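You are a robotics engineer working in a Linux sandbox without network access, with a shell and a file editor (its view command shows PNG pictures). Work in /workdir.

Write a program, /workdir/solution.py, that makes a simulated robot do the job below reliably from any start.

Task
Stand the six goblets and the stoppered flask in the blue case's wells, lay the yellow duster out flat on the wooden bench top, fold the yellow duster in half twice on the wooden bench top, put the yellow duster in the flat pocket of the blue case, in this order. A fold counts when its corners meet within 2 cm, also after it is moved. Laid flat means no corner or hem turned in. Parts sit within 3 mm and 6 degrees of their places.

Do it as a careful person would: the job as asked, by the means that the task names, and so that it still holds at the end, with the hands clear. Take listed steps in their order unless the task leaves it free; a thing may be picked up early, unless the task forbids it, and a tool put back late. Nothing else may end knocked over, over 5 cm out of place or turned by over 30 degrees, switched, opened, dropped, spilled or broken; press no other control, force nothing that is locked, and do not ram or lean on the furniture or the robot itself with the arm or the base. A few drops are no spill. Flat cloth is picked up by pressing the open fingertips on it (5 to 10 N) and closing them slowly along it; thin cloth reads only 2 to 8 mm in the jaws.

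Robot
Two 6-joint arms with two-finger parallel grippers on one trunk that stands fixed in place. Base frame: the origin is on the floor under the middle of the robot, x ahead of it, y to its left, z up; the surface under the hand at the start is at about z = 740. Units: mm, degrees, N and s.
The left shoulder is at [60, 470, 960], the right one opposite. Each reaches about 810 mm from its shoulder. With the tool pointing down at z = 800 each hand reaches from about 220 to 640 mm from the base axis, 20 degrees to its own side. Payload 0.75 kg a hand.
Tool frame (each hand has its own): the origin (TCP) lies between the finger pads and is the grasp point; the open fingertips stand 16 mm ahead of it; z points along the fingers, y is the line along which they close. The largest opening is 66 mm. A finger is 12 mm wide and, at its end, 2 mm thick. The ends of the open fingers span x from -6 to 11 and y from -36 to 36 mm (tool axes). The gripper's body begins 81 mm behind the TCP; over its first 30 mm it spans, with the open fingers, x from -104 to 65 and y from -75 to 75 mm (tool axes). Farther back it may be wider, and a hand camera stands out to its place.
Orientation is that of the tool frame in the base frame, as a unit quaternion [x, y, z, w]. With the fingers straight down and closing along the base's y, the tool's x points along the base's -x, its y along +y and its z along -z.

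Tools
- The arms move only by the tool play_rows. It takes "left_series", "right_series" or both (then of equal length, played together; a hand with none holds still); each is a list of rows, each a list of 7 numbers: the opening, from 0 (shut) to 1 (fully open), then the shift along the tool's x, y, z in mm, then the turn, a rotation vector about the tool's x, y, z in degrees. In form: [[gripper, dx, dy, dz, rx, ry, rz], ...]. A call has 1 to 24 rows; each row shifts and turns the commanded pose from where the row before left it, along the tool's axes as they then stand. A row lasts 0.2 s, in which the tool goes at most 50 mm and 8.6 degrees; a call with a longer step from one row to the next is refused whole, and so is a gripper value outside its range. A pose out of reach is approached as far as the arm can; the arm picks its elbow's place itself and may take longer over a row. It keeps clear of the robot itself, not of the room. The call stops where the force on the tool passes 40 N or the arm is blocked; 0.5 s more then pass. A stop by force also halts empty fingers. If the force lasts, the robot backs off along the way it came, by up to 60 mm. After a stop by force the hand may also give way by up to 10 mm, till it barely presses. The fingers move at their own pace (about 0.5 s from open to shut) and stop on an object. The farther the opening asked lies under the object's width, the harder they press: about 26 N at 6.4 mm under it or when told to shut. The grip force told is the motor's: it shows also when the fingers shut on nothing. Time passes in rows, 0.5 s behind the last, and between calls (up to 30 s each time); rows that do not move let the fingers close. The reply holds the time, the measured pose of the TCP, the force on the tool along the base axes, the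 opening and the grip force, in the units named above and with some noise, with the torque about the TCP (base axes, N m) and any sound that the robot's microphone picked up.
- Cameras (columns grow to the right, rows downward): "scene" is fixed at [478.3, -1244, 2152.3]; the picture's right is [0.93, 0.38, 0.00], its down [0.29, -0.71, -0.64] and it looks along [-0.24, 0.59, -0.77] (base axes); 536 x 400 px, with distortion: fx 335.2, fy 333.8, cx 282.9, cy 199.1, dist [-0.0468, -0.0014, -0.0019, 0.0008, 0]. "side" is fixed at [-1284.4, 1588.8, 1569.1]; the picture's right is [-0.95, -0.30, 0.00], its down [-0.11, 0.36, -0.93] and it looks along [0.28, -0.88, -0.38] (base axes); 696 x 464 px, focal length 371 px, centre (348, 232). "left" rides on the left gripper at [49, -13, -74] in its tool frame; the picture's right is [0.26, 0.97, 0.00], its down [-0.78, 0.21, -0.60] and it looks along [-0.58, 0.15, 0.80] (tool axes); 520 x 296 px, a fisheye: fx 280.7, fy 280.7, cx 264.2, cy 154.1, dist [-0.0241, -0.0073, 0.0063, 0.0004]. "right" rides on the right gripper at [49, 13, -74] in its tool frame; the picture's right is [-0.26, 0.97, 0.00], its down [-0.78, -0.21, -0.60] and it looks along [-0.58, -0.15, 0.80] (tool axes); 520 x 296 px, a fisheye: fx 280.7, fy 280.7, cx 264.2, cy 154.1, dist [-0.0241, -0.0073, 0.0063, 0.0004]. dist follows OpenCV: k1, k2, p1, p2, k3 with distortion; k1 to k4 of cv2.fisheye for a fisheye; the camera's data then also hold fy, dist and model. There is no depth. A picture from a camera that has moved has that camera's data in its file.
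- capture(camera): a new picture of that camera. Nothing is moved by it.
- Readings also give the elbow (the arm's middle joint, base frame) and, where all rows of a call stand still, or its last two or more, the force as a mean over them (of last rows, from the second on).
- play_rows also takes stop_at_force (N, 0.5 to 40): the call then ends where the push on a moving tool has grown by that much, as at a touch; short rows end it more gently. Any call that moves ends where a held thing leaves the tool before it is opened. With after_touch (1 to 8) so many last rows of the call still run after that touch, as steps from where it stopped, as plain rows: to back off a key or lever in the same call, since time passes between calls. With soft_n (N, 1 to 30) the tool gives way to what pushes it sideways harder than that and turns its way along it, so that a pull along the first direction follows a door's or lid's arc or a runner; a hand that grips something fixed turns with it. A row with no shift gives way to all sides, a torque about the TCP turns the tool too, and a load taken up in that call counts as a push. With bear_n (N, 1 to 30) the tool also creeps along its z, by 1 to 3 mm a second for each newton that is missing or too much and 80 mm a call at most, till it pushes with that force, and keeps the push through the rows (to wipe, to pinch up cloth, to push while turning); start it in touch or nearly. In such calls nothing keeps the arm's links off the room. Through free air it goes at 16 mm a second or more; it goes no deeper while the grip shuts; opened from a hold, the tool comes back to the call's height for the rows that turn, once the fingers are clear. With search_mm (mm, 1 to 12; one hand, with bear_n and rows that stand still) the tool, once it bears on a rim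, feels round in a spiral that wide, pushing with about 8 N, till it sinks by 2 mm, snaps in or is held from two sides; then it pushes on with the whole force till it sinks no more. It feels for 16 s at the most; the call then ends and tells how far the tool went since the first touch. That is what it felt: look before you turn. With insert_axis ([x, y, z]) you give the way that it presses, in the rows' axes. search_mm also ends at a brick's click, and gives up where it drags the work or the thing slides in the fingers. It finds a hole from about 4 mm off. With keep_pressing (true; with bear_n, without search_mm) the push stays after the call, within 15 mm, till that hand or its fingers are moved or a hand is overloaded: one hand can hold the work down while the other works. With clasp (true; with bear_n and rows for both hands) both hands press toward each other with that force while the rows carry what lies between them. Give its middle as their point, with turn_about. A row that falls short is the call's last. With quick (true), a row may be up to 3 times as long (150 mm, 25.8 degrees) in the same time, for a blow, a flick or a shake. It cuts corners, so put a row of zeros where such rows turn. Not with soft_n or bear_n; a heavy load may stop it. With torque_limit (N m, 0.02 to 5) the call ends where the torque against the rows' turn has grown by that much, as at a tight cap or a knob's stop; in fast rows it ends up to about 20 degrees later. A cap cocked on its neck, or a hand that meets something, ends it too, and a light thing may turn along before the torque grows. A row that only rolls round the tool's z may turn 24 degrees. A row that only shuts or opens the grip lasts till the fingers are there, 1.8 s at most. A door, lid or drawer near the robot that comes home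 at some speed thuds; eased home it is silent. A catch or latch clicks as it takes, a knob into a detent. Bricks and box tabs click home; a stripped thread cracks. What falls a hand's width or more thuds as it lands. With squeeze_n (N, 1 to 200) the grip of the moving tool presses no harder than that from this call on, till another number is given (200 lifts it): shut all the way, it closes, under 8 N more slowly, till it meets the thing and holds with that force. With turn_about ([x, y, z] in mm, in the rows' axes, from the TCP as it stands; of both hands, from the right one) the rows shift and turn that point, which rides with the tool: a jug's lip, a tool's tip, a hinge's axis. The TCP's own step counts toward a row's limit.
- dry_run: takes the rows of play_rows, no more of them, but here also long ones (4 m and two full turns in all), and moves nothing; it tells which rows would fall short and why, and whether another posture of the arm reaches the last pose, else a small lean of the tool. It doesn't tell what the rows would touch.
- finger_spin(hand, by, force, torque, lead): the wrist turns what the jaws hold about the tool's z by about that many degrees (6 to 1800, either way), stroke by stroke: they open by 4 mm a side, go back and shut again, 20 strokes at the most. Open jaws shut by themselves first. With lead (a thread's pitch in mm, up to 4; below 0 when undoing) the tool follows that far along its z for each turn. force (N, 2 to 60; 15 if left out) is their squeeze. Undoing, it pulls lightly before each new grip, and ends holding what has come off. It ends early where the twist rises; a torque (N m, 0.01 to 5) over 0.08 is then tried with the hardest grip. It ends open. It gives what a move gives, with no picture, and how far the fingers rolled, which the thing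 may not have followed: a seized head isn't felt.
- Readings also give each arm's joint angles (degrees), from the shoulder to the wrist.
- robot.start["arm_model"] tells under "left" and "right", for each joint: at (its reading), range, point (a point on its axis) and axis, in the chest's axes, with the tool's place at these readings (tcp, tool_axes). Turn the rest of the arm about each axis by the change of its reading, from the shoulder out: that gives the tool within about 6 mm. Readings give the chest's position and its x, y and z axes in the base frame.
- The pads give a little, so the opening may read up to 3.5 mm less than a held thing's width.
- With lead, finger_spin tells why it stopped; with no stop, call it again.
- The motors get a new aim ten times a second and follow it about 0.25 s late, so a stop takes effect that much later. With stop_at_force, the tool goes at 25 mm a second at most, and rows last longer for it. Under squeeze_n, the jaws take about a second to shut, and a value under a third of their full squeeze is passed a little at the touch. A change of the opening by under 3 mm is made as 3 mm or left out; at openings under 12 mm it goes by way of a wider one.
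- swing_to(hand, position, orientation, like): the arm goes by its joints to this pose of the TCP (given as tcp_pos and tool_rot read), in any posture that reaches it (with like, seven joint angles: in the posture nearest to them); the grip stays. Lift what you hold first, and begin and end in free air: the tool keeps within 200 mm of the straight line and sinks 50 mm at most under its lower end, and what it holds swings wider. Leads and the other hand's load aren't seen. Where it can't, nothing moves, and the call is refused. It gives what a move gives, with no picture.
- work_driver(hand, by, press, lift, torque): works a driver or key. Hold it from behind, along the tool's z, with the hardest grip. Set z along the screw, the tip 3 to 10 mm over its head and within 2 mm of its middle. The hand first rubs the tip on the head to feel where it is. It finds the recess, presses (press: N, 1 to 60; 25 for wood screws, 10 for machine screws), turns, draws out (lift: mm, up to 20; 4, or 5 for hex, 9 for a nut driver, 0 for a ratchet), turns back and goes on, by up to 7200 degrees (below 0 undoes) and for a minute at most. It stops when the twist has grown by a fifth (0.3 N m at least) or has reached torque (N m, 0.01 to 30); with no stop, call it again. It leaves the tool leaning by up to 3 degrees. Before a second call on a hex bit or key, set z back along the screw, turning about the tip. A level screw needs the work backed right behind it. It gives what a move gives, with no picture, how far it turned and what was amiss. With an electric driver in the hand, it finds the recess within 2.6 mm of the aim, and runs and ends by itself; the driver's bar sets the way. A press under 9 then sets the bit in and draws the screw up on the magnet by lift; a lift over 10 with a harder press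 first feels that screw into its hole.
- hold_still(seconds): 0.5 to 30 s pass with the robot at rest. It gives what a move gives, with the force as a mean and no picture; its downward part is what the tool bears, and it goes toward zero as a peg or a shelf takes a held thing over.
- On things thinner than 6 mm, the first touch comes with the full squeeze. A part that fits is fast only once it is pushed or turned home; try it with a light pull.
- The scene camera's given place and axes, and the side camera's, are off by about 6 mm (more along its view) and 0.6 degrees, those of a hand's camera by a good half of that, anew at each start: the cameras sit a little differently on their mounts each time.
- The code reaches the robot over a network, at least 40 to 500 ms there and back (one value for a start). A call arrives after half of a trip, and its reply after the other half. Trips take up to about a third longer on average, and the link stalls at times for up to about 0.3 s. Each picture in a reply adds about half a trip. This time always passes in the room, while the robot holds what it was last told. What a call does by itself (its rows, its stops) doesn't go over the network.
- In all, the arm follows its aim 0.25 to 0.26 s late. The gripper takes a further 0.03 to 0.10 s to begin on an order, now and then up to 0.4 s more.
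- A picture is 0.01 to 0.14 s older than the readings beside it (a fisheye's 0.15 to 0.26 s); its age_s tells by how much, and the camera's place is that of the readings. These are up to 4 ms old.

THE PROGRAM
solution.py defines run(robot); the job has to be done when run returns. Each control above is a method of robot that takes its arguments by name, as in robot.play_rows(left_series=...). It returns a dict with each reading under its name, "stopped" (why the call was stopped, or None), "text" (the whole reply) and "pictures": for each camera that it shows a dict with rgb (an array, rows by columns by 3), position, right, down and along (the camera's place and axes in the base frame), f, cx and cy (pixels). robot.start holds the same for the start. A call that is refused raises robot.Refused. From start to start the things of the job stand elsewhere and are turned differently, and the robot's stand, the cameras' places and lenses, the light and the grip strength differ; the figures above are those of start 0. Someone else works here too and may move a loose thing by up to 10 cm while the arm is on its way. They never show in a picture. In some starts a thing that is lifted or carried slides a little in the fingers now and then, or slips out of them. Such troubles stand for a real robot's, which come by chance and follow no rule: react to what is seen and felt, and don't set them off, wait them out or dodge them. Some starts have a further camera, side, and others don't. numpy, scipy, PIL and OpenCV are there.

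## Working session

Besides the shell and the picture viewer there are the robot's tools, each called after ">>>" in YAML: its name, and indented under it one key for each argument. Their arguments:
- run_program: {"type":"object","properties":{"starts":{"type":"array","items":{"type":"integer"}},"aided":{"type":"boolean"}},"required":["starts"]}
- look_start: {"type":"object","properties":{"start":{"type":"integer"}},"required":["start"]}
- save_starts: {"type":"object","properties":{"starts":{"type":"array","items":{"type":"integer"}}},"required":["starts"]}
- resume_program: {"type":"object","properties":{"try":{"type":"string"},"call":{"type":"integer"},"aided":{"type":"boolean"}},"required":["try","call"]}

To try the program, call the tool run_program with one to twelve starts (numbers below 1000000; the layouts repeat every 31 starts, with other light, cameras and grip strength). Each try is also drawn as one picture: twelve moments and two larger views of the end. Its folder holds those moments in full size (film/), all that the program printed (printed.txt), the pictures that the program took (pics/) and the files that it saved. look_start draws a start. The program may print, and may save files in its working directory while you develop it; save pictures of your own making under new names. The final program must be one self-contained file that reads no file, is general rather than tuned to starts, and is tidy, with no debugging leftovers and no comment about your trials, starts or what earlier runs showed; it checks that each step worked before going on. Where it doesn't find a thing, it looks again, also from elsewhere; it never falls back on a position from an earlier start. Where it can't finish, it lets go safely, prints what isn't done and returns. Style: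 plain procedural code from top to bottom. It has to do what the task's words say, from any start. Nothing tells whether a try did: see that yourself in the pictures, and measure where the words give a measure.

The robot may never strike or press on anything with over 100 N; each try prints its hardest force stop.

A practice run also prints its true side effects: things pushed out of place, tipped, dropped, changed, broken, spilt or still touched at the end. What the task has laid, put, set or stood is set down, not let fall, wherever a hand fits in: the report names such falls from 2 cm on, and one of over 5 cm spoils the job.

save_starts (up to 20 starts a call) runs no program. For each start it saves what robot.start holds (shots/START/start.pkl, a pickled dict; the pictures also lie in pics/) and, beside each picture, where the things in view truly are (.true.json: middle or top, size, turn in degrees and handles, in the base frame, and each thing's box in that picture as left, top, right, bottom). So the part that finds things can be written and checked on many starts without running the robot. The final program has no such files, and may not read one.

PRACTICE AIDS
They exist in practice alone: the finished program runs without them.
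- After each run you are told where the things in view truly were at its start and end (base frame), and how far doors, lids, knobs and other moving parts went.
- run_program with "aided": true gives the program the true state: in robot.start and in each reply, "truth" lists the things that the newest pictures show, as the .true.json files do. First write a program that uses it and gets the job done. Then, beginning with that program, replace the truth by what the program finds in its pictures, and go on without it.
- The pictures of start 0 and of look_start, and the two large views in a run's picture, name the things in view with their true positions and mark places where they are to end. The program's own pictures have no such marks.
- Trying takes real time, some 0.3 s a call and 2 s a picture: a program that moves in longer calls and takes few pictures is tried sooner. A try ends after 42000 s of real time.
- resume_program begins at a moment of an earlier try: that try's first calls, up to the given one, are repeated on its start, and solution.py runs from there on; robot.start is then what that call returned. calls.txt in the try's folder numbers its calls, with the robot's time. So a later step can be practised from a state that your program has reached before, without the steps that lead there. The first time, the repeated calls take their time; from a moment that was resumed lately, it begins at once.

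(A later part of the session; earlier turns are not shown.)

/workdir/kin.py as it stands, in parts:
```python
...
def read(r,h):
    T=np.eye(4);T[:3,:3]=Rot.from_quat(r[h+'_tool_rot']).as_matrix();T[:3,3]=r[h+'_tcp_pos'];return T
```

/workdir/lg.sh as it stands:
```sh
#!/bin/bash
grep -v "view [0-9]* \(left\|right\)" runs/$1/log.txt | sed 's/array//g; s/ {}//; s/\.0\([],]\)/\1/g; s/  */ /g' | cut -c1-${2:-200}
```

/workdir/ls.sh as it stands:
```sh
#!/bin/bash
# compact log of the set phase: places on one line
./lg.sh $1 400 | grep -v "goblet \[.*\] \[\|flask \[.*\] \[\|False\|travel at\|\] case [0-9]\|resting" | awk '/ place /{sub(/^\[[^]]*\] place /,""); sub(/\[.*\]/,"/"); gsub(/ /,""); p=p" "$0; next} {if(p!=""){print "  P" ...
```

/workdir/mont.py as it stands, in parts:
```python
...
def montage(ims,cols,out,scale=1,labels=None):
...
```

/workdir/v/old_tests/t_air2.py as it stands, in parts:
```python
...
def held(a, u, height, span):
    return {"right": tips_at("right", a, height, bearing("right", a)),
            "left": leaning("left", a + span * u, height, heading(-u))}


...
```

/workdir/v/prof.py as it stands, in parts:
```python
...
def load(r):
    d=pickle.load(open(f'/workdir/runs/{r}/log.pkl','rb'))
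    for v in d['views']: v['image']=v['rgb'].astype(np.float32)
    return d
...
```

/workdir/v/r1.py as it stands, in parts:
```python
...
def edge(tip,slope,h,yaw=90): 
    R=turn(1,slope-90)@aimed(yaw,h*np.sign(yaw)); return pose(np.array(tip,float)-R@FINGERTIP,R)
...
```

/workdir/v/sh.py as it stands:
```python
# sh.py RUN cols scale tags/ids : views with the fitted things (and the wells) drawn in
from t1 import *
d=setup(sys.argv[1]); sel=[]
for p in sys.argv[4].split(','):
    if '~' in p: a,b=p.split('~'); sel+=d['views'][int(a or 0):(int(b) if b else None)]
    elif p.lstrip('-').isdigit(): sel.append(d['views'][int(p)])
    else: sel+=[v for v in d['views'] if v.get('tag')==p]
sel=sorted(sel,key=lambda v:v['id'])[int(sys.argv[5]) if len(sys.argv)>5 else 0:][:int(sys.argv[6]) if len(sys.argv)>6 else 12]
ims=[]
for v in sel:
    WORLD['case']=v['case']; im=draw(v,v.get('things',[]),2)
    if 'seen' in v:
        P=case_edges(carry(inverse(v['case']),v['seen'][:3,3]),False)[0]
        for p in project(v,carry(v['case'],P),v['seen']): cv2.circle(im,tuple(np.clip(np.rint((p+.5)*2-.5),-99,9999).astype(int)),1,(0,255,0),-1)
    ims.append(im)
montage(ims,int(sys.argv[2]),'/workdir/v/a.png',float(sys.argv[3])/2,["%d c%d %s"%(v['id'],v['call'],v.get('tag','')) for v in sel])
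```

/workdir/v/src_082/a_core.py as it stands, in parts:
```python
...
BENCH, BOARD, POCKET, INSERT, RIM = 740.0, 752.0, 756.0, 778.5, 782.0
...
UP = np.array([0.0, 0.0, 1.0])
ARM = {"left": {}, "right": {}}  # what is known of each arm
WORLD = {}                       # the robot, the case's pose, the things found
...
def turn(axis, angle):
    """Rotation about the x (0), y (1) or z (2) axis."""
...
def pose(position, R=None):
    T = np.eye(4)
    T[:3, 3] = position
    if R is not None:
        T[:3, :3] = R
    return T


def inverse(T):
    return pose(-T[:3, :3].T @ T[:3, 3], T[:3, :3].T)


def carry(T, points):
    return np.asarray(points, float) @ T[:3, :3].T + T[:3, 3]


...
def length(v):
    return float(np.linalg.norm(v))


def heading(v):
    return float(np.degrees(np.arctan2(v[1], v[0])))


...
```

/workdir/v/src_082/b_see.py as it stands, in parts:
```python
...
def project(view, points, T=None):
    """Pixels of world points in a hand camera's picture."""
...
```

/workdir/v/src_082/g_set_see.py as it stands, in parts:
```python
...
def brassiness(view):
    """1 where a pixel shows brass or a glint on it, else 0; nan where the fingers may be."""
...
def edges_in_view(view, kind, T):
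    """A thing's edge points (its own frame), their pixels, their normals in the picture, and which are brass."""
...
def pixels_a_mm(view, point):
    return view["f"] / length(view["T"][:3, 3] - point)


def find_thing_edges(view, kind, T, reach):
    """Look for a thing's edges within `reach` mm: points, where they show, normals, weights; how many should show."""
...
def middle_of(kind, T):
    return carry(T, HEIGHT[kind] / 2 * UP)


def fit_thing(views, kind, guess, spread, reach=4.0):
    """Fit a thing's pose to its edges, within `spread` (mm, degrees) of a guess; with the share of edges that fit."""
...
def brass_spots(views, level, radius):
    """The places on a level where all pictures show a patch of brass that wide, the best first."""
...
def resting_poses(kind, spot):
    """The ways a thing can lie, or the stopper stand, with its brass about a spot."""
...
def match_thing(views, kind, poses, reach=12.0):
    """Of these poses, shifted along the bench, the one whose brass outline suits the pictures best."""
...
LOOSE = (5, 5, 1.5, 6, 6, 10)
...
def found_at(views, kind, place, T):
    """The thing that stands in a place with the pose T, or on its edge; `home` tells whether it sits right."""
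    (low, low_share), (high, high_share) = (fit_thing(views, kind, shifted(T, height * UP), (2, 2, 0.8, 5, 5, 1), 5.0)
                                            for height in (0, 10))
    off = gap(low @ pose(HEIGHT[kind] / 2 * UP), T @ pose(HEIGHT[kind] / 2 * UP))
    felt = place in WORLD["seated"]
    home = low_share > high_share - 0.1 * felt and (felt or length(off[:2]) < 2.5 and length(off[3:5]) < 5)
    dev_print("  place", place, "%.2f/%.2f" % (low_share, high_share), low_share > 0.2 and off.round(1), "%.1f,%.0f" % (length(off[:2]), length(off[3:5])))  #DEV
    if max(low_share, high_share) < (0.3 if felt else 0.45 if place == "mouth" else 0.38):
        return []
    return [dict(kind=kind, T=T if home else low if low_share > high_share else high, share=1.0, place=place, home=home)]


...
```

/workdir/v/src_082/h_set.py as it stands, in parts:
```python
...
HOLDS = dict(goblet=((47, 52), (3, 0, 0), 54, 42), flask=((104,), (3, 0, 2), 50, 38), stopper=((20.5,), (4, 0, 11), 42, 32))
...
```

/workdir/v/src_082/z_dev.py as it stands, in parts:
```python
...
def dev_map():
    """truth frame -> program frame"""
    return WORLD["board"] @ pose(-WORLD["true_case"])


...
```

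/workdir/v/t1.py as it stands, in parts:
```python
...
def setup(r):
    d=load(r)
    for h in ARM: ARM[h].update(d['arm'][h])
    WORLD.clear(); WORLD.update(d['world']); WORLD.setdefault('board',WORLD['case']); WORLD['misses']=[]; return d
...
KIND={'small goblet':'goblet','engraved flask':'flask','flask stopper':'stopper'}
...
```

```bash
cd /workdir; grep -nE "resting|MARK|take |plan|goblet \[|stopped" runs/082_start11/log.txt | cut -c1-170 | sed -n 8,75p; cd v; python3 - <<'E'
from t1 import *
d=setup('082_start11')
for v in d['views'][18:34]:
    t=[(np.round(x['centre']).astype(int).tolist(),x.get('tilt')) for x in v['truth'] or [] if x['name']=='small goblet' and (x['centre'][1]<-130 )]
    print(v['id'],v['call'],v.get('tag'),t)
E
```

```text
32:[37 49s]   goblet [ 380. -216.  808.] [ 379.2 -217.8  752. ] 0.1
36:[37 49s]   resting stopper [ 566. -306.  760.] 0.55 [ 561.4 -302.8  771.6] [0.0, -0.0, 1.0] 0.44
37:[37 49s]   resting stopper [ 674. -290.  760.] 0.21 [ 688.1 -298.3  750.9] [0.38, -0.92, -0.08] 0.2
38:[37 49s]   resting stopper [ 678. -222.  760.] 0.2 [ 686.9 -238.8  751.2] [-0.21, -0.98, 0.05] 0.18
39:[38 52s] MARK set0 call 38
40:[38 52s] plan 15.8 ['goblet', (array([ 373., -168.,  806.]), -60, 50), (array([568.,  57., 822.]), 60, 50)]
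42:[41 57s] take goblet [ 0.3 -0.8  0.7 -0.1  0.2 -0. ] 0.67
62:[58 85s]   goblet [ 450. -285.  808.] [ 448.7 -283.   752. ] 0.58
63:[58 85s]   goblet [ 310. -244.  808.] [ 310.1 -243.5  751.9] 0.46
64:[58 85s]   goblet [ 456. -225.  808.] [ 456.2 -224.2  751.9] 0.56
65:[58 85s]   goblet [ 435. -171.  808.] [ 433.3 -170.5  752. ] 0.53
66:[58 85s]   goblet [ 378. -238.  808.] [ 378.4 -237.1  752. ] 0.54
69:[58 85s]   resting stopper [ 566. -306.  760.] 0.58 [ 561.4 -303.5  771.6] [0.0, 0.0, 1.0] 0.58
70:[58 85s]   resting stopper [ 678. -234.  760.] 0.19 [ 687.8 -240.3  750.3] [0.55, 0.72, -0.43] 0.16
71:[58 85s]   resting stopper [ 683. -198.  760.] 0.16 [ 692.9 -195.7  751.4] [-0.19, -0.98, 0.04] 0.14
72:[59 88s] MARK set1 call 59
73:[59 88s] plan 19.3 ['goblet', (array([ 435., -172.,  806.]), -36, 35), (array([509.,  53., 822.]), 48, 35)]
75:[62 94s] take goblet [-0.  -0.6  0.8 -0.2  0.1 -0. ] 0.89
95:[77 116s]   goblet [ 448. -285.  808.] [ 447.4 -283.2  752. ] 0.49
96:[77 116s]   goblet [ 308. -244.  808.] [ 308.2 -244.1  751.9] 0.43
97:[77 116s]   goblet [ 456. -225.  808.] [ 455.1 -224.3  751.9] 0.53
98:[77 116s]   goblet [ 378. -238.  808.] [ 377.9 -236.9  752. ] 0.53
102:[77 116s]   resting stopper [ 564. -306.  760.] 0.56 [ 560.1 -303.4  771.6] [0.0, 0.0, 1.0] 0.6
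103:[77 116s]   resting stopper [ 683. -192.  760.] 0.19 [ 698.7 -194.   751.2] [0.56, -0.65, -0.51] 0.13
104:[78 119s] MARK set2 call 78
105:[78 119s] plan 20.0 ['goblet', (array([ 456., -222.,  805.]), 72, 25), (array([507.,   5., 821.]), 60, 25)]
107:[81 126s] take goblet [ 0.5 -0.4 -0.   0.   0.  -0. ] 0.0
120:[89 137s]   goblet [ 448. -285.  808.] [ 448.3 -283.3  752.1] 0.57
121:[89 137s]   goblet [ 310. -244.  808.] [ 310.2 -242.9  752.1] 0.5
122:[89 137s]   goblet [ 378. -238.  808.] [ 378.4 -237.1  752.1] 0.52
123:[89 137s]   goblet [ 684. -276.  808.] [ 691.1 -279.4  740. ] 0.06
124:[89 137s]   goblet [ 483. -159.  808.] [ 484.7 -158.9  752. ] 0.08
130:[89 137s]   resting goblet [ 564. -308.  760.] 0.3 [ 585.7 -323.   755.8] [0.76, -0.64, 0.09] 0.12
131:[89 137s]   resting stopper [ 564. -308.  760.] 0.57 [ 560.6 -303.6  771.6] [-0.0, -0.0, 1.0] 0.61
132:[89 137s]   resting goblet [ 499. -185.  760.] 0.31 [ 519.1 -193.3  768.5] [0.83, -0.56, -0.04] 0.26
133:[89 137s]   resting stopper [ 499. -185.  760.] 0.39 [ 508.7 -190.3  762.6] [0.89, -0.22, -0.4] 0.28
134:[89 137s]   resting goblet [ 505. -133.  760.] 0.26 [ 528.8 -127.9  768.2] [0.96, 0.29, 0.05] 0.24
135:[89 137s]   resting stopper [ 505. -133.  760.] 0.26 [ 500.1 -144.2  762.8] [-0.08, -0.89, -0.45] 0.2
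136:[89 137s]   resting goblet [ 676. -232.  760.] 0.21 [ 684.  -257.5  755.1] [0.37, -0.93, 0.05] 0.09
137:[89 137s]   resting stopper [ 676. -232.  760.] 0.24 [ 687.3 -235.7  750.7] [-0.22, -0.97, 0.04] 0.22
138:[89 137s]   resting goblet [ 670. -288.  760.] 0.2 [ 682.4 -273.9  754.5] [0.55, 0.82, -0.15] 0.15
139:[89 137s]   resting stopper [ 670. -288.  760.] 0.21 [ 671.7 -292.8  750.5] [0.69, 0.73, 0.02] 0.15
140:[89 137s]   resting goblet [ 681. -210.  760.] 0.2 [ 688.2 -202.4  755.9] [0.21, 0.98, 0.05] 0.11
141:[89 137s]   resting stopper [ 681. -210.  760.] 0.21 [ 688.1 -227.8  751.3] [-0.22, -0.97, 0.06] 0.19
142:[89 137s]   resting goblet [ 674. -254.  760.] 0.2 [ 685.5 -236.4  755.2] [0.41, 0.91, 0.04] 0.11
143:[89 137s]   resting stopper [ 674. -254.  760.] 0.22 [ 685.6 -246.9  750.9] [-0.2, -0.98, 0.05] 0.2
144:[90 143s] MARK set3 call 90
145:[90 143s] plan 19.4 ['goblet', (array([ 451., -284.,  805.]), -24, 25), (array([508.,   5., 821.]), 60, 25)]
147:[93 148s] take goblet [ 1.5 -0.  -0.6 -0.   0.4 -0. ] 0.89
167:[109 172s]   goblet [ 310. -244.  808.] [ 308.7 -244.2  751.9] 0.47
168:[109 172s]   goblet [ 378. -238.  808.] [ 378.  -236.8  752. ] 0.46
169:[109 172s]   goblet [ 378. -216.  808.] [ 377.6 -218.7  752. ] 0.07
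170:[109 172s]   goblet [ 634. -250.  808.] [ 634.7 -251.2  740. ] 0.06
174:[109 172s]   resting goblet [ 564. -306.  760.] 0.28 [ 563.5 -334.8  756.4] [-0.04, -1.0, 0.02] 0.12
175:[109 172s]   resting stopper [ 564. -306.  760.] 0.57 [ 560.5 -303.5  771.6] [-0.0, 0.0, 1.0] 0.63
176:[109 172s]   resting goblet [ 499. -185.  760.] 0.32 [ 519.3 -190.6  768.6] [0.87, -0.49, -0.01] 0.2
177:[109 172s]   resting stopper [ 499. -185.  760.] 0.38 [ 510.6 -190.2  762.8] [0.87, -0.23, -0.44] 0.27
178:[109 172s]   resting goblet [ 676. -242.  760.] 0.19 [ 680.3 -270.   755.6] [0.31, -0.95, 0.07] 0.08
179:[109 172s]   resting stopper [ 676. -242.  760.] 0.22 [ 684.7 -249.9  750.9] [-0.23, -0.97, 0.09] 0.18
180:[109 172s]   resting goblet [ 507. -139.  760.] 0.21 [ 529.1 -127.5  768.2] [0.95, 0.29, 0.07] 0.22
181:[109 172s]   resting stopper [ 507. -139.  760.] 0.2 [ 498.9 -145.3  763.2] [-0.14, -0.86, -0.49] 0.18
182:[109 172s]   resting goblet [ 681. -202.  760.] 0.18 [ 681.9 -222.9  756.1] [-0.24, -0.97, 0.04] 0.08
183:[109 172s]   resting stopper [ 681. -202.  760.] 0.19 [ 691.2 -191.2  750.6] [0.46, 0.77, -0.45] 0.14
184:[110 177s] MARK set4 call 110
185:[110 177s] plan 1.4 ['goblet', (array([ 381., -237.,  805.]), 0, 15), (array([564., -93., 821.]), 36, 15)]
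187:[113 182s] take goblet [ 2.   1.3  1.   0.2 -0.6  0. ] 0.76
207:[129 205s]   goblet [ 310. -244.  808.] [ 310.3 -243.4  752. ] 0.45
208:[129 205s]   goblet [ 483. -167.  808.] [ 484.8 -166.1  752. ] 0.07
18 52 set [([308, -244, 782], 0), ([430, -171, 782], 0), ([376, -237, 782], 0), ([446, -283, 782], 0), ([453, -224, 782], 0)]
19 54 set [([308, -244, 782], 0), ([430, -171, 782], 0), ([376, -237, 782], 0), ([446, -283, 782], 0), ([453, -224, 782], 0)]
20 56 set [([308, -244, 782], 0), ([430, -171, 782], 0), ([376, -237, 782], 0), ([446, -283, 782], 0), ([453, -224, 782], 0)]
21 58 set [([308, -244, 782], 0), ([430, -171, 782], 0), ([376, -237, 782], 0), ([446, -283, 782], 0), ([453, -224, 782], 0)]
22 62 take [([308, -244, 782], 0), ([430, -171, 782], 0), ([376, -237, 782], 0), ([446, -283, 782], 0), ([453, -224, 782], 0)]
23 66 held [([308, -244, 782], 0), ([376, -237, 782], 0), ([446, -283, 782], 0), ([453, -224, 782], 0)]
24 71 set [([308, -244, 782], 0), ([376, -237, 782], 0), ([446, -283, 782], 0), ([453, -224, 782], 0)]
25 73 set [([308, -244, 782], 0), ([376, -237, 782], 0), ([446, -283, 782], 0), ([453, -224, 782], 0)]
26 75 set [([308, -244, 782], 0), ([376, -237, 782], 0), ([446, -283, 782], 0), ([453, -224, 782], 0)]
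27 77 set [([308, -244, 782], 0), ([376, -237, 782], 0), ([446, -283, 782], 0), ([453, -224, 782], 0)]
28 81 take [([308, -244, 782], 0), ([376, -237, 782], 0), ([446, -283, 782], 0), ([497, -159, 769], 90)]
29 83 set [([308, -244, 782], 0), ([376, -237, 782], 0), ([446, -283, 782], 0), ([497, -159, 769], 90)]
30 85 set [([308, -244, 782], 0), ([376, -237, 782], 0), ([446, -283, 782], 0), ([497, -159, 769], 90)]
31 87 set [([308, -244, 782], 0), ([376, -237, 782], 0), ([446, -283, 782], 0), ([497, -159, 769], 90)]
32 89 set [([308, -244, 782], 0), ([376, -237, 782], 0), ([446, -283, 782], 0), ([497, -159, 769], 90)]
33 93 take [([308, -244, 782], 0), ([376, -237, 782], 0), ([446, -283, 782], 0), ([497, -159, 769], 90)]
```

```bash
cd /workdir/v; cat > ly.py <<'E'
from t1 import *
# ly.py RUN ids : crops about the lying goblets (truth)
d=setup(sys.argv[1]); ims=[]; lab=[]
for i in map(int,sys.argv[2].split(',')):
    v=d['views'][i]; WORLD['case']=v['case']
    for x in v['truth'] or []:
        if x['name']=='small goblet' and x.get('tilt',0)>20:
            if not ims: print(x)
            c=carry(dev_map(),x['centre']); p=project(v,c[None])[0]
            r=int(50*pixels_a_mm(v,c)); 
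            if not (0<p[0]<520 and 0<p[1]<296): continue
            b=np.nan_to_num(brassiness(dict(v,image=v['rgb'].astype(np.float32))),nan=.3)
            for im in (v['rgb'][:,:,::-1],np.uint8(np.dstack([b*255]*3))):
                im=cv2.getRectSubPix(np.ascontiguousarray(im),(2*r,2*r),tuple(map(float,p)))
                ims.append(cv2.resize(im,(240,240),interpolation=cv2.INTER_CUBIC)); lab.append(str(i))
montage(ims,6,'/workdir/v/a.png',1,lab)
E
python3 ly.py 082_start11 28,29,30,31,32,60,61,62,63,64
```

```text
{'name': 'small goblet', 'centre': [497.0, -159.0, 769.0], 'size': [34.0, 34.0, 60.0], 'yaw': 0.0, 'tilt': 90, 'foot_top_z': [748.0, 790.0]}
```

View /workdir/v/a.png

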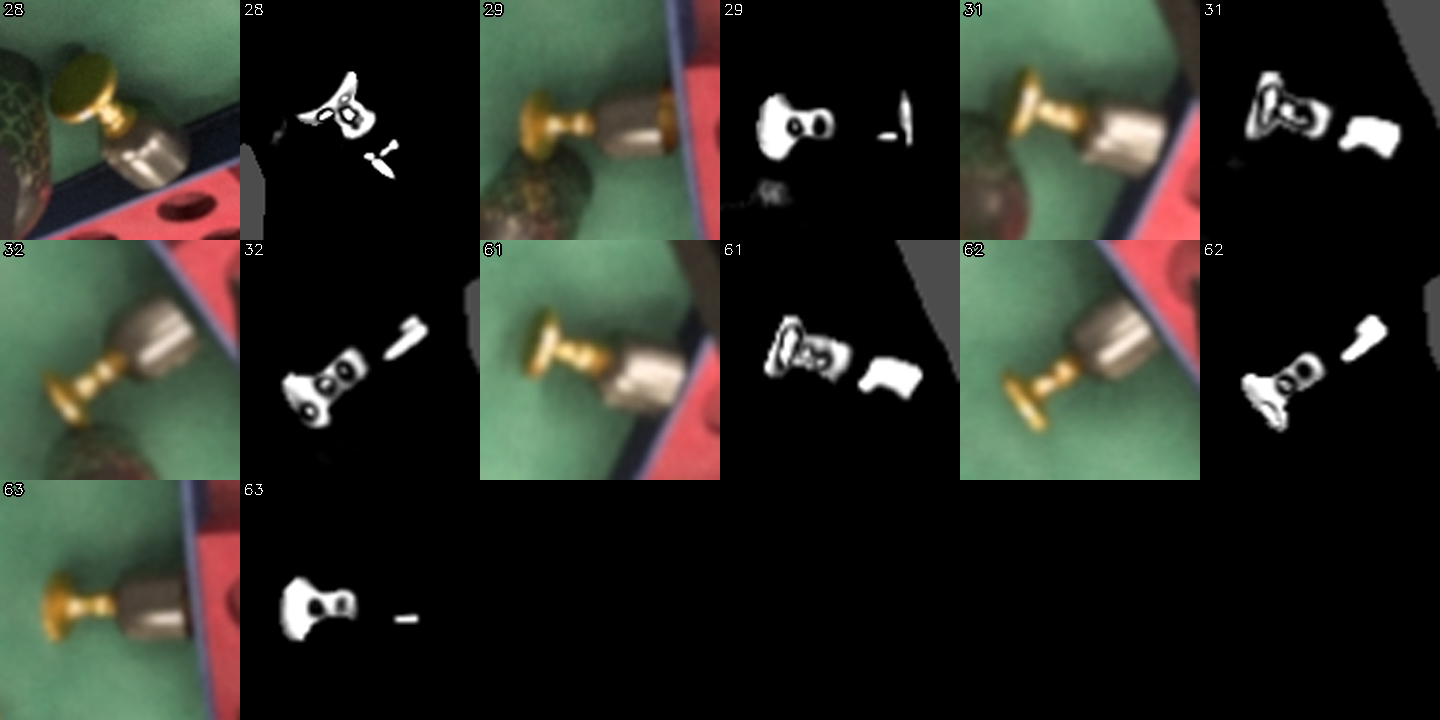

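```bash
cd /workdir; ./build.sh t_full; cd v; cat > dbg1.py <<'E'
from t1 import *
d=setup('082_start11')
V=[d['views'][i] for i in (60,61,62,63)]
WORLD['case']=V[-1]['case']
for v in V: v['image']=v['rgb'].astype(np.float32); v.pop('brass',None)
print([ (v['id'],v['call']) for v in V])
sp=brass_spots(V,BOARD+8,10); print(np.round(sp))
spot=[s for s in sp if length(s[:2]-(499,-185))<15][0]
for T in resting_poses('goblet',spot):
    sc,M=match_thing(V,'goblet',[T]); 
    F,sh=fit_thing(V,'goblet',M,LOOSE)
    print(round(heading(T[:3,2])),round(sc,2),middle_of('goblet',M).round(),round(sh,2), middle_of('goblet',F).round(), F[:3,2].round(2).tolist())
E
python3 dbg1.py; grep -n "def sample" -A14 ../src/b_see.py | cut -c1-150;  grep -n "def best_steps" -A14 ../src/b_see.py | cut -c1-150
```

```text
[(60, 189), (61, 191), (62, 193), (63, 196)]
[[ 695.  -94.  760.]
 [ 504.   53.  760.]
 [ 572.   48.  760.]
 [ 512.  -37.  760.]
 [ 503. -187.  760.]
 [ 502.    1.  760.]
 [ 505. -131.  760.]
 [ 672. -290.  760.]]
0 0.16 [ 525. -186.  768.] 0.1 [ 526. -190.  768.] [0.98, -0.14, 0.1]
15 0.17 [ 525. -186.  768.] 0.11 [ 527. -180.  768.] [0.88, 0.47, 0.07]
30 0.17 [ 525. -179.  768.] 0.12 [ 527. -178.  767.] [0.85, 0.53, 0.04]
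45 0.14 [ 524. -172.  768.] 0.11 [ 524. -170.  768.] [0.65, 0.76, -0.06]
60 0.13 [ 514. -159.  768.] 0.13 [ 513. -159.  769.] [0.46, 0.89, 0.04]
75 0.18 [ 508. -160.  768.] 0.14 [ 509. -161.  767.] [0.28, 0.96, 0.04]
90 0.24 [ 500. -159.  768.] 0.31 [ 500. -159.  768.] [0.01, 1.0, 0.01]
105 0.18 [ 497. -158.  768.] 0.3 [ 500. -159.  768.] [0.01, 1.0, 0.01]
120 0.13 [ 489. -159.  768.] 0.11 [ 487. -158.  769.] [-0.5, 0.86, 0.03]
135 0.12 [ 483. -175.  768.] 0.09 [ 486. -172.  768.] [-0.61, 0.79, 0.05]
150 0.12 [ 475. -166.  768.] 0.05 [ 477. -165.  768.] [-0.86, 0.52, 0.0]
165 0.1 [ 474. -180.  768.] 0.05 [ 474. -180.  768.] [-0.97, 0.24, 0.04]
180 0.12 [ 478. -186.  768.] 0.07 [ 479. -185.  768.] [-1.0, 0.08, 0.04]
-165 0.14 [ 475. -190.  768.] 0.09 [ 479. -191.  768.] [-0.95, -0.29, 0.1]
-150 0.17 [ 479. -195.  768.] 0.09 [ 480. -197.  768.] [-0.87, -0.48, 0.09]
-135 0.18 [ 483. -198.  768.] 0.14 [ 480. -196.  768.] [-0.8, -0.59, -0.09]
-120 0.15 [ 487. -208.  768.] 0.14 [ 487. -209.  769.] [-0.4, -0.91, -0.07]
-105 0.17 [ 492. -213.  768.] 0.19 [ 498. -214.  768.] [-0.06, -1.0, -0.01]
-90 0.21 [ 500. -215.  768.] 0.2 [ 499. -214.  768.] [-0.03, -1.0, -0.02]
-75 0.16 [ 510. -211.  768.] 0.1 [ 511. -212.  769.] [0.23, -0.97, -0.05]
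-60 0.17 [ 517. -205.  768.] 0.12 [ 519. -206.  768.] [0.52, -0.85, 0.0]
-45 0.26 [ 518. -197.  768.] 0.1 [ 520. -198.  768.] [0.7, -0.7, -0.09]
-30 0.26 [ 522. -192.  768.] 0.15 [ 518. -192.  769.] [0.86, -0.51, 0.03]
-15 0.2 [ 521. -191.  768.] 0.1 [ 520. -191.  767.] [0.95, -0.29, 0.13]
33:def sample(image, pixels, outside=0.0):
34-    flat = np.asarray(pixels, np.float32).reshape(-1, 2)
35-    count = len(flat)
36-    grid = np.resize(flat, (count // 1024 + 1, 1024, 2))
37-    got = cv2.remap(image, grid[..., 0], grid[..., 1], cv2.INTER_LINEAR,
38-                    borderMode=cv2.BORDER_CONSTANT, borderValue=(outside,) * 4)
39-    return got.reshape(-1, *image.shape[2:])[:count].reshape(*np.shape(pixels)[:-1], *image.shape[2:])
40-
41-
42-def level_grid(x0, x1, y0, y1, z, step):
43-    x, y = np.meshgrid(np.arange(x0, x1, step), np.arange(y0, y1, step), indexing="ij")
44-    return np.stack([x, y, np.full(x.shape, float(z))], -1)
45-
46-
47-def chroma(colour):
147:def best_steps(slope, merit, offsets):
148-    """For each profile the place of its best peak of slope, and that peak's merit."""
149-    peak = np.zeros(slope.shape, bool)
150-    peak[:, 1:-1] = (slope[:, 1:-1] >= slope[:, :-2]) & (slope[:, 1:-1] > slope[:, 2:])
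151-    merit = np.where(peak, merit, 0)
152-    rows, j = np.arange(len(slope)), np.clip(merit.argmax(1), 1, len(offsets) - 2)
153-    a, b, c = slope[rows, j - 1], slope[rows, j], slope[rows, j + 1]
154-    return offsets[j] + 0.25 * (a - c) / np.minimum(a - 2 * b + c, -1e-6), merit[rows, j]
155-
156-
157-def inside(view, pixels, margin=3):
158-    rows, columns = view["rgb"].shape[:2]
159-    return np.all((pixels > margin) & (pixels < np.array([columns, rows]) - 1 - margin), -1)
160-
161-
```

```bash
cd /workdir/v; cat > lyall.py <<'E'
import pickle,glob,numpy as np,os
for f in sorted(glob.glob('/workdir/runs/0[3-8]*/log.pkl')):
    r=f.split('/')[-2]
    if not os.path.exists(f.replace('log.pkl','log.txt')): continue
    txt=open(f.replace('log.pkl','log.txt')).read()
    if 'take goblet' not in txt: continue
    try: d=pickle.load(open(f,'rb'))
    except Exception as e: print(r,'ERR'); continue
    seen={}
    for v in d['views']:
        if v.get('tag') not in ('set','take','survey'): continue
        for x in v.get('truth') or []:
            if x['name'] in('small goblet','flask stopper','engraved flask') and x.get('tilt',0)>20:
                seen.setdefault((x['name'][-6:],tuple(int(round(c/5)*5) for c in x['centre']),x['tilt']),[]).append(v['id'])
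    if seen: print(r,'DONE' if 'SET DONE' in txt else 'FAIL',{k:(len(i),i[0]) for k,i in seen.items()})
E
python3 lyall.py | cut -c1-330; ls /workdir/runs | wc -l; du -sh /workdir/runs
```

```text
032_start19 FAIL {('goblet', (535, -65, 795), 77): (4, 14), ('goblet', (515, 90, 755), 90): (19, 21), ('goblet', (535, -70, 790), 70): (4, 21), ('goblet', (545, -65, 790), 70): (8, 28), ('goblet', (540, -75, 790), 70): (7, 42)}
032_start2 FAIL {('topper', (565, -325, 750), 117): (16, 7), ('goblet', (545, 35, 790), 70): (12, 14), ('goblet', (380, -25, 775), 90): (4, 28)}
034_start2 FAIL {('topper', (565, -325, 750), 117): (11, 0), ('goblet', (545, 20, 795), 90): (4, 20), ('goblet', (540, 15, 795), 90): (3, 46)}
035_start19 FAIL {('goblet', (460, -290, 770), 90): (64, 25), ('goblet', (505, -50, 795), 88): (4, 35), ('goblet', (520, 50, 770), 180): (60, 35), ('goblet', (500, -50, 795), 88): (4, 40), ('goblet', (475, 70, 755), 90): (52, 45), ('goblet', (550, -135, 790), 99): (8, 45), ('goblet', (550, -140, 790), 99): (4, 55), ('goblet', (5
035_start2 FAIL {('topper', (565, -325, 750), 117): (24, 7), ('goblet', (530, 130, 770), 180): (12, 26), ('goblet', (515, 50, 795), 90): (4, 26), ('goblet', (570, 50, 800), 23): (4, 31), ('goblet', (545, 70, 795), 85): (4, 31), ('goblet', (585, 75, 795), 65): (4, 41), ('goblet', (540, 110, 755), 90): (4, 41), ('goblet', (575, 25
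036_start2 FAIL {('topper', (565, -325, 750), 117): (90, 7), ('topper', (560, -325, 750), 116): (64, 119), ('goblet', (370, 10, 775), 90): (19, 179)}
036_start4 FAIL {('goblet', (550, -400, 755), 90): (154, 7), ('topper', (485, -390, 750), 90): (154, 7)}
037_start2 FAIL {('topper', (565, -325, 750), 117): (50, 7), (' flask', (470, -290, 775), 103): (4, 73), ('topper', (410, -270, 765), 96): (4, 73)}
037_start4 FAIL {('goblet', (550, -400, 755), 90): (74, 7), ('topper', (485, -390, 750), 90): (74, 7)}
039_start1 FAIL {('goblet', (410, -325, 770), 88): (6, 35), ('goblet', (410, -325, 770), 90): (10, 42)}
039_start14 DONE {('topper', (620, -395, 750), 90): (42, 7), ('topper', (550, -410, 750), 90): (6, 60)}
039_start4 DONE {('goblet', (550, -400, 755), 90): (20, 7), ('topper', (485, -390, 750), 90): (41, 7)}
039_start7 DONE {('goblet', (375, -400, 755), 90): (35, 7)}
075_start20 DONE {('goblet', (385, -400, 755), 90): (18, 11)}
075_start22 DONE {('goblet', (390, -285, 770), 90): (30, 39)}
079_start14 DONE {('topper', (620, -395, 750), 90): (46, 11), ('goblet', (365, -255, 770), 90): (21, 15), ('goblet', (365, -225, 770), 90): (10, 40)}
079_start2 DONE {('topper', (565, -325, 750), 117): (49, 12)}
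079_start24 DONE {('goblet', (575, -355, 755), 90): (5, 12)}
079_start4 DONE {('goblet', (550, -400, 755), 90): (25, 11), ('topper', (485, -390, 750), 90): (46, 11), ('goblet', (370, -310, 770), 90): (6, 45)}
079_start9 DONE {('topper', (470, -200, 765), 66): (6, 59), ('topper', (560, -15, 880), 169): (4, 66)}
082_start11 FAIL {('goblet', (495, -160, 770), 90): (57, 28)}
082_start15 FAIL {('goblet', (530, -160, 790), 59): (5, 36), ('goblet', (585, -130, 790), 83): (5, 48), ('goblet', (620, -115, 790), 82): (5, 60), ('goblet', (665, -165, 755), 88): (66, 71), ('goblet', (630, -80, 790), 82): (5, 71), ('goblet', (655, -60, 790), 82): (5, 83), ('goblet', (655, -55, 790), 84): (5, 91), ('goblet', (6
082_start2 DONE {('topper', (565, -325, 750), 117): (40, 12)}
082_start3 FAIL {('goblet', (530, -70, 790), 70): (41, 50)}
082_start6 DONE {('goblet', (515, -240, 770), 88): (5, 46), ('goblet', (510, -240, 770), 90): (5, 52)}
082_start9 DONE {('topper', (485, -185, 765), 90): (6, 59)}
143
7.1G	/workdir/runs
```

```bash
cd /workdir; ./ls.sh 082_start15 150 | sed -n '/MARK set2/,/MARK set6/p' | cut -c1-170 | head -50; cd v; python3 sh.py 082_start15 3 0.75 33~39
```

```text
[76 135s] MARK set2 call 76
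[76 135s] plan 21.3 ['goblet', (([ 389., -287., 800.]), 48, 10), (([502., -42., 816.]), 60, 10)]
[79 142s] take goblet [ 0.6 0.7 -0.1 0.3 -0.4 0. ] 0.78
[81 145s] shut 31.8 [ 0.2 -0.2 0.8 0.2 -0. 0.1]
[83 150s] held [ 0.8 1.1 0.8 0.4 -0.3 0. ] 0.76
[84 154s] down [-0.6 -0.2 -0. ] [-17.5 -16.3 4.2] 31.8
  P (118,72)0.61/0.24/1,3 (60,72)0.50/0.31/2.2,4 (60,24)0.50/0.36/2.5,6
[95 171s] MARK set3 call 95
[95 171s] plan 21.9 ['goblet', (([ 384., -347., 799.]), 24, 5), (([ 560., -140., 815.]), 36, 5)]
[98 176s] take goblet [ 0.7 0.2 0.1 -0. -0.2 0. ] 0.76
[101 181s] shut 31.8 [ 0.3 -0.6 -0.6 -0.1 0.2 -0.1]
[103 185s] held [0. 0. 0. 0. 0. 0.] 0.07
[104 190s] down [-5.6 -0.4 7.6] [-16.2 -10.1 5.3] 31.8
[106 192s] held [0. 0. 0. 0. 0. 0.] 0.02
[107 196s] down [-3.8 -4.8 3.3] [-16.1 -9.1 5. ] 31.8
  P (118,72)0.66/0.34/1.3,3 (60,72)0.56/0.34/1.9,5 (60,24)0.53/0.33/2.5,6
[118 215s] MARK set4 call 118
[118 215s] plan 20.6 ['goblet', (([ 304., -330., 804.]), 84, 10), (([ 563., -130., 821.]), 36, 10)]
[121 221s] take goblet [-0.7 0.8 -0. 0.4 -0. -0. ] 0.65
[123 226s] shut 31.8 [ 0.1 -1. -0.6 0.1 0. 0.1]
[125 231s] held [ 1.1 0.5 -0.1 -0.9 0.7 -0. ] 0.72
[126 235s] down [-6.2 -4. 12.1] [-12.5 -7.4 10.3] 31.8
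[128 237s] held [-4.9 -5.6 -1.3 -7.3 6.6 -0. ] 0.57
[130 239s] held [-1.6 -0.4 -0.2 -0.6 2.4 -0. ] 0.87
[131 243s] down [-2.4 -9. 11.9] [-11. -5.7 11.5] 31.8
[133 245s] held [-6.4 -4.8 -0.2 -6.6 7.9 -0.1] 0.55
[135 248s] held [-0.7 0.6 -0.2 -0.6 1.6 -0. ] 0.69
[136 252s] down [ -1. -10.1 12.6] [-1. 0.3 15.3] 31.8
[138 254s] held [-3.2 -6. 2.1 -6.9 4.3 -0.1] 0.57
[141 262s] held [ 1.7 -1.7 -1.8 -2.1 -3.3 0. ] 0.71
[142 265s] down [ 1.2 -1.2 -0. ] [-11.9 -3.5 14.8] 31.8
  P (118,72)0.58/0.44/1.1,2 (60,72)0.56/0.39/1,3 (60,24)0.57/0.27/2.4,5
[153 288s] MARK set5 call 153
[153 288s] plan 20.1 ['goblet', (([ 317., -221., 805.]), -264, 20), (([ 589., -110., 821.]), 36, 20)]
[156 295s] take goblet [-0.7 0.7 0.3 -0.1 0.1 0. ] 0.71
[158 299s] shut 32.1 [ 0.4 0. -0.8 0.1 0. 0.1]
[160 303s] held [ 1.6 0.2 -0.3 -0.1 0.9 -0. ] 0.74
[161 307s] down [-4.8 -1.4 10.3] [-14.5 -10.3 10.3] 31.8
[163 309s] held [-5.8 -3.2 -0.4 -4.6 6.7 -0.1] 0.73
[165 311s] held [ 1.1 0.5 -0.6 -0.4 -0. 0. ] 0.71
[166 315s] down [-6. 4.9 10.2] [-13.4 -9.2 12.1] 31.8
[168 317s] held [-3.9 -3.2 0.2 -5.3 7.3 0.1] 0.65
[170 320s] held [-0.4 0.4 0.1 -0.7 0. 0. ] 0.6
[171 324s] down [-0. 7.2 13.7] [ 2.3 2.6 16.4] 31.8
[173 326s] held [-12. -3.3 2. -1.9 13.1 4.8] 0.54
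[178 344s] held [-5.2 2.1 -1. 2. 3.4 -0. ] 0.61
[179 347s] down [ 3.9 -0.2 0.2] [-17.1 -3.7 11.5] 31.8
  P (118,72)0.60/0.37/0.8,4 (60,72)0.56/0.28/0.8,3 (60,24)0.57/0.23/1.4,3
[190 369s] MARK set6 call 190
```

View /workdir/v/a.png

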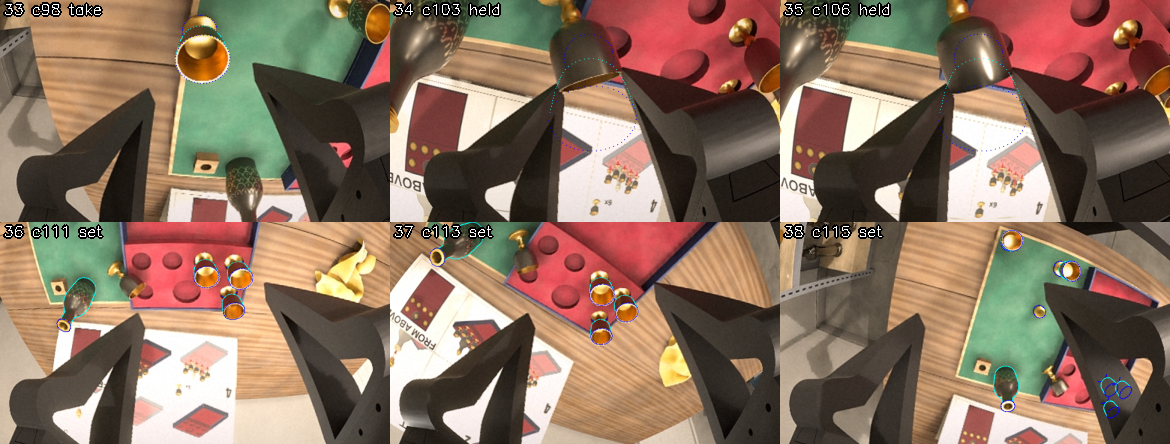

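```bash
cd /workdir
grep -h "\] held" runs/0{75,79,82}*/log.txt | awk '{print $NF}' | sort -n | awk '{a[int($1*10)]++} END{for(i=0;i<10;i++) printf "%d:%d ",i,a[i]; print ""}'
cd v; cat > hd.py <<'E'
from t1 import *
out=[]
for f in sorted(glob.glob('/workdir/runs/0[378][2-9]_*/log.txt')):
    r=f.split('/')[-2]
    if not (r[:3] in ('075','079','082','039','037','036')): continue
    L=[l for l in open(f) if '] held' in l]
    if not L: continue
    d=setup(r); V=[v for v in d['views'] if v.get('tag')=='held']
    if len(V)!=len(L): print(r,'mismatch'); continue
    for v,l in zip(V,L):
        kind=v['things'][0]['kind']; sh=float(l.split()[-1])
        name={b:a for a,b in KIND.items()}[kind]
        hand=v['tools']['right']
        t=[x for x in v['truth'] or [] if x['name']==name]
        if not t or 'true_case' not in WORLD: continue
        x=min(t,key=lambda x:length(carry(dev_map(),x['centre'])-hand[:3,3]))
        T=v['things'][0]['T']
        out.append(dict(run=r,view={k:a for k,a in v.items() if k in('rgb','T','f','fy','cx','cy','dist','hand','width','id','mount','case')},kind=kind,share=sh,T=T,true=carry(dev_map(),x['centre']),tilt=x.get('tilt',0),fingers=ARM['right']['fingers']))
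pickle.dump(out,open('/workdir/v/held.pkl','wb'))
for o in out:
    e=middle_of(o['kind'],o['T'])-o['true']; dt=np.degrees(np.arccos(o['T'][2,2]))-o['tilt']
    if o['kind']!='stopper' and (o['share']<0.52 or length(e)>7 or abs(dt)>7): print(o['run'],o['view']['id'],o['kind'],o['share'],e.round(),round(dt),o['tilt'],o['view']['width'])
print(len(out))
E
python3 hd.py
```

```text
0:8 1:0 2:5 3:10 4:23 5:25 6:54 7:78 8:27 9:1 
036_start2 12 goblet 0.51 [ 1. -1.  0.] 0 16 31.5
036_start2 124 goblet 0.38 [ 2.  2. -1.] -1 18 30.4
036_start2 148 goblet 0.41 [ 2.  2. -0.] -1 15 30.6
036_start2 161 goblet 0.33 [ 2.  3. -1.] -1 16 30.6
036_start2 176 goblet 0.47 [4. 2. 0.] -1 17 29.9
036_start2 177 goblet 0.51 [4. 2. 0.] 1 18 29.9
036_start2 178 goblet 0.48 [ 1. -6.  0.] -4 5 29.9
036_start2 184 goblet 0.48 [ 1. -1.  0.] 3 16 31.7
036_start4 108 goblet 0.44 [2. 0. 0.] -1 17 31.5
037_start2 12 goblet 0.46 [ 1. -0.  1.] 1 16 31.5
039_start7 30 goblet 0.49 [ 8.  6. 13.] 28 10 31.9
039_start7 49 goblet 0.5 [ 0. -1.  1.] 0 16 31.7
039_start7 50 goblet 0.5 [2. 0. 1.] 0 15 31.7
075_start20 40 goblet 0.5 [-2.  2. -0.] 0 17 31.7
075_start22 72 goblet 0.48 [-0.  2. -0.] -1 16 31.8
079_start24 23 goblet 0.47 [-0. -0.  1.] 1 16 31.9
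079_start24 24 goblet 0.45 [1. 1. 0.] 1 15 31.9
079_start4 40 goblet 0.42 [-0.  1.  0.] 0 16 31.9
079_start4 51 goblet 0.37 [1. 1. 1.] 0 16 32.1
079_start9 18 goblet 0.37 [ 2. -2. -1.] -1 16 31.7
082_start11 17 goblet 0.36 [1. 4. 2.] -1 16 29.6
082_start11 46 goblet 0.49 [1. 2. 0.] 0 15 32.0
082_start15 34 goblet 0.07 [11. 12. 25.] -21 37 31.8
082_start15 35 goblet 0.02 [17. 16. 19.] -39 55 31.8
082_start15 65 goblet 0.09 [ 5. 11. 27.] -6 22 31.8
082_start15 66 goblet 0.06 [ 6. 12. 26.] -11 27 31.8
082_start15 67 goblet 0.05 [10. 15. 22.] -22 38 31.8
082_start15 68 goblet 0.07 [12. 15. 20.] -27 43 31.8
082_start15 69 goblet 0.05 [15. 16. 18.] -33 49 31.8
082_start15 70 goblet 0.06 [18. 17. 12.] -44 60 31.8
082_start15 81 goblet 0.45 [1. 2. 2.] 0 15 31.8
082_start15 104 goblet 0.41 [2. 3. 0.] 0 17 31.8
082_start15 105 goblet 0.41 [ 3.  3. -1.] -2 20 31.5
082_start15 106 goblet 0.41 [ 4.  5. -1.] -6 22 31.5
082_start15 114 goblet 0.51 [-0.  4.  1.] -1 17 31.8
082_start2 17 goblet 0.29 [ 1. -0. -1.] 0 16 31.1
082_start3 49 goblet 0.45 [ 4.  7. -6.] -3 16 29.4
082_start6 57 goblet 0.41 [-0.  2.  1.] 1 15 31.8
082_start9 18 goblet 0.37 [0. 1. 0.] 0 16 31.7
366
```

```bash
cd /workdir/v; cat > hd2.py <<'E'
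from t1 import *
out=pickle.load(open('/workdir/v/held.pkl','rb')); d=setup('082_start15')
def seek(view,kind,hand,held):
    pad=hand@pose(HOLDS[kind][1]); h=HOLDS[kind][0][0]
    local=inverse(pad)@held
    guesses=[pad@pose((x,0,z),turn(1,a)@local[:3,:3])@pose(-h*UP) for a in range(-72,73,9) for x in (-8,-4,0,4,8) for z in range(-16,29,4)]
    def quick(T):
        p,at,n,w,exp=find_thing_edges(view,kind,T,2.0); return w.sum()
    t0=time.time(); guesses.sort(key=quick,reverse=True); t1=time.time()
    res=[]
    for g in guesses[:14]:
        T,s=fit_thing([view],kind,g,(3,3,3,5,5,1),4.0); res.append((s,s*min(len(edges_in_view(view,kind,T)[0])/len(edges_in_view(view,kind,held)[0]),1),T))
    return res,t1-t0,time.time()-t1
for o in out:
    e=middle_of(o['kind'],o['T'])-o['true']
    if o['kind']=='goblet' and (o['share']<0.4 or length(e)>7):
        v=dict(o['view']); v['image']=v['rgb'].astype(np.float32); ARM['right']['fingers']=o['fingers']; WORLD['case']=v['case']
        hand=v['T']@inverse(v['mount']); 
        res,a,b=seek(v,'goblet',hand,o['T'])
        res.sort(key=lambda r:-r[1])
        print(o['run'],v['id'],o['share'],'%.1f+%.1fs'%(a,b),[("%.2f/%.2f"%r[:2],int(length(middle_of('goblet',r[2])-o['true'])),round(np.degrees(np.arccos(r[2][2,2]))-o['tilt'])) for r in res[:1]+res[3:4]+res[8:9]])
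E
python3 hd2.py
```

```text
036_start2 124 0.38 2.3+0.3s [('0.38/0.38', 4, 0), ('0.34/0.34', 3, -1), ('0.29/0.29', 4, 1)]
036_start2 161 0.33 2.3+0.3s [('0.43/0.42', 6, -1), ('0.37/0.36', 5, 0), ('0.31/0.31', 10, 2)]
039_start7 30 0.49 2.2+0.2s [('0.67/0.67', 2, 1), ('0.63/0.63', 2, 1), ('0.44/0.44', 16, 12)]
079_start4 51 0.37 2.2+0.2s [('0.47/0.39', 6, -4), ('0.32/0.32', 1, 1), ('0.35/0.28', 11, 0)]
079_start9 18 0.37 2.1+0.2s [('0.51/0.50', 2, 0), ('0.41/0.40', 3, -2), ('0.45/0.37', 4, 2)]
082_start11 17 0.36 2.2+0.2s [('0.60/0.59', 7, -3), ('0.55/0.55', 9, -3), ('0.48/0.48', 11, 1)]
082_start15 34 0.07 2.0+0.2s [('0.74/0.74', 1, 0), ('0.39/0.39', 21, 2), ('0.33/0.33', 14, 20)]
082_start15 35 0.02 2.0+0.2s [('0.45/0.45', 4, 2), ('0.27/0.27', 15, 2), ('0.18/0.18', 19, -18)]
082_start15 65 0.09 2.1+0.2s [('0.36/0.34', 11, 14), ('0.25/0.23', 6, 23), ('0.20/0.19', 14, -6)]
082_start15 66 0.06 2.0+0.2s [('0.32/0.28', 6, 26), ('0.27/0.25', 9, 4), ('0.22/0.19', 21, -13)]
082_start15 67 0.05 2.0+0.2s [('0.33/0.30', 12, 8), ('0.29/0.27', 11, 1), ('0.23/0.22', 16, 24)]
082_start15 68 0.07 2.1+0.3s [('0.34/0.32', 8, 23), ('0.28/0.28', 14, 19), ('0.10/0.10', 27, -28)]
082_start15 69 0.05 2.3+0.3s [('0.36/0.35', 10, 16), ('0.15/0.15', 31, -28), ('0.11/0.11', 25, -38)]
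082_start15 70 0.06 2.3+0.3s [('0.20/0.17', 28, -33), ('0.14/0.14', 21, -43), ('0.13/0.12', 37, -31)]
082_start2 17 0.29 2.4+0.3s [('0.55/0.45', 3, 0), ('0.52/0.42', 10, 6), ('0.48/0.39', 7, 4)]
082_start3 49 0.45 2.1+0.2s [('0.73/0.70', 0, 2), ('0.61/0.60', 1, 1), ('0.51/0.51', 5, -7)]
082_start9 18 0.37 2.2+0.2s [('0.63/0.62', 0, 0), ('0.41/0.41', 1, 0), ('0.48/0.39', 8, 4)]
```

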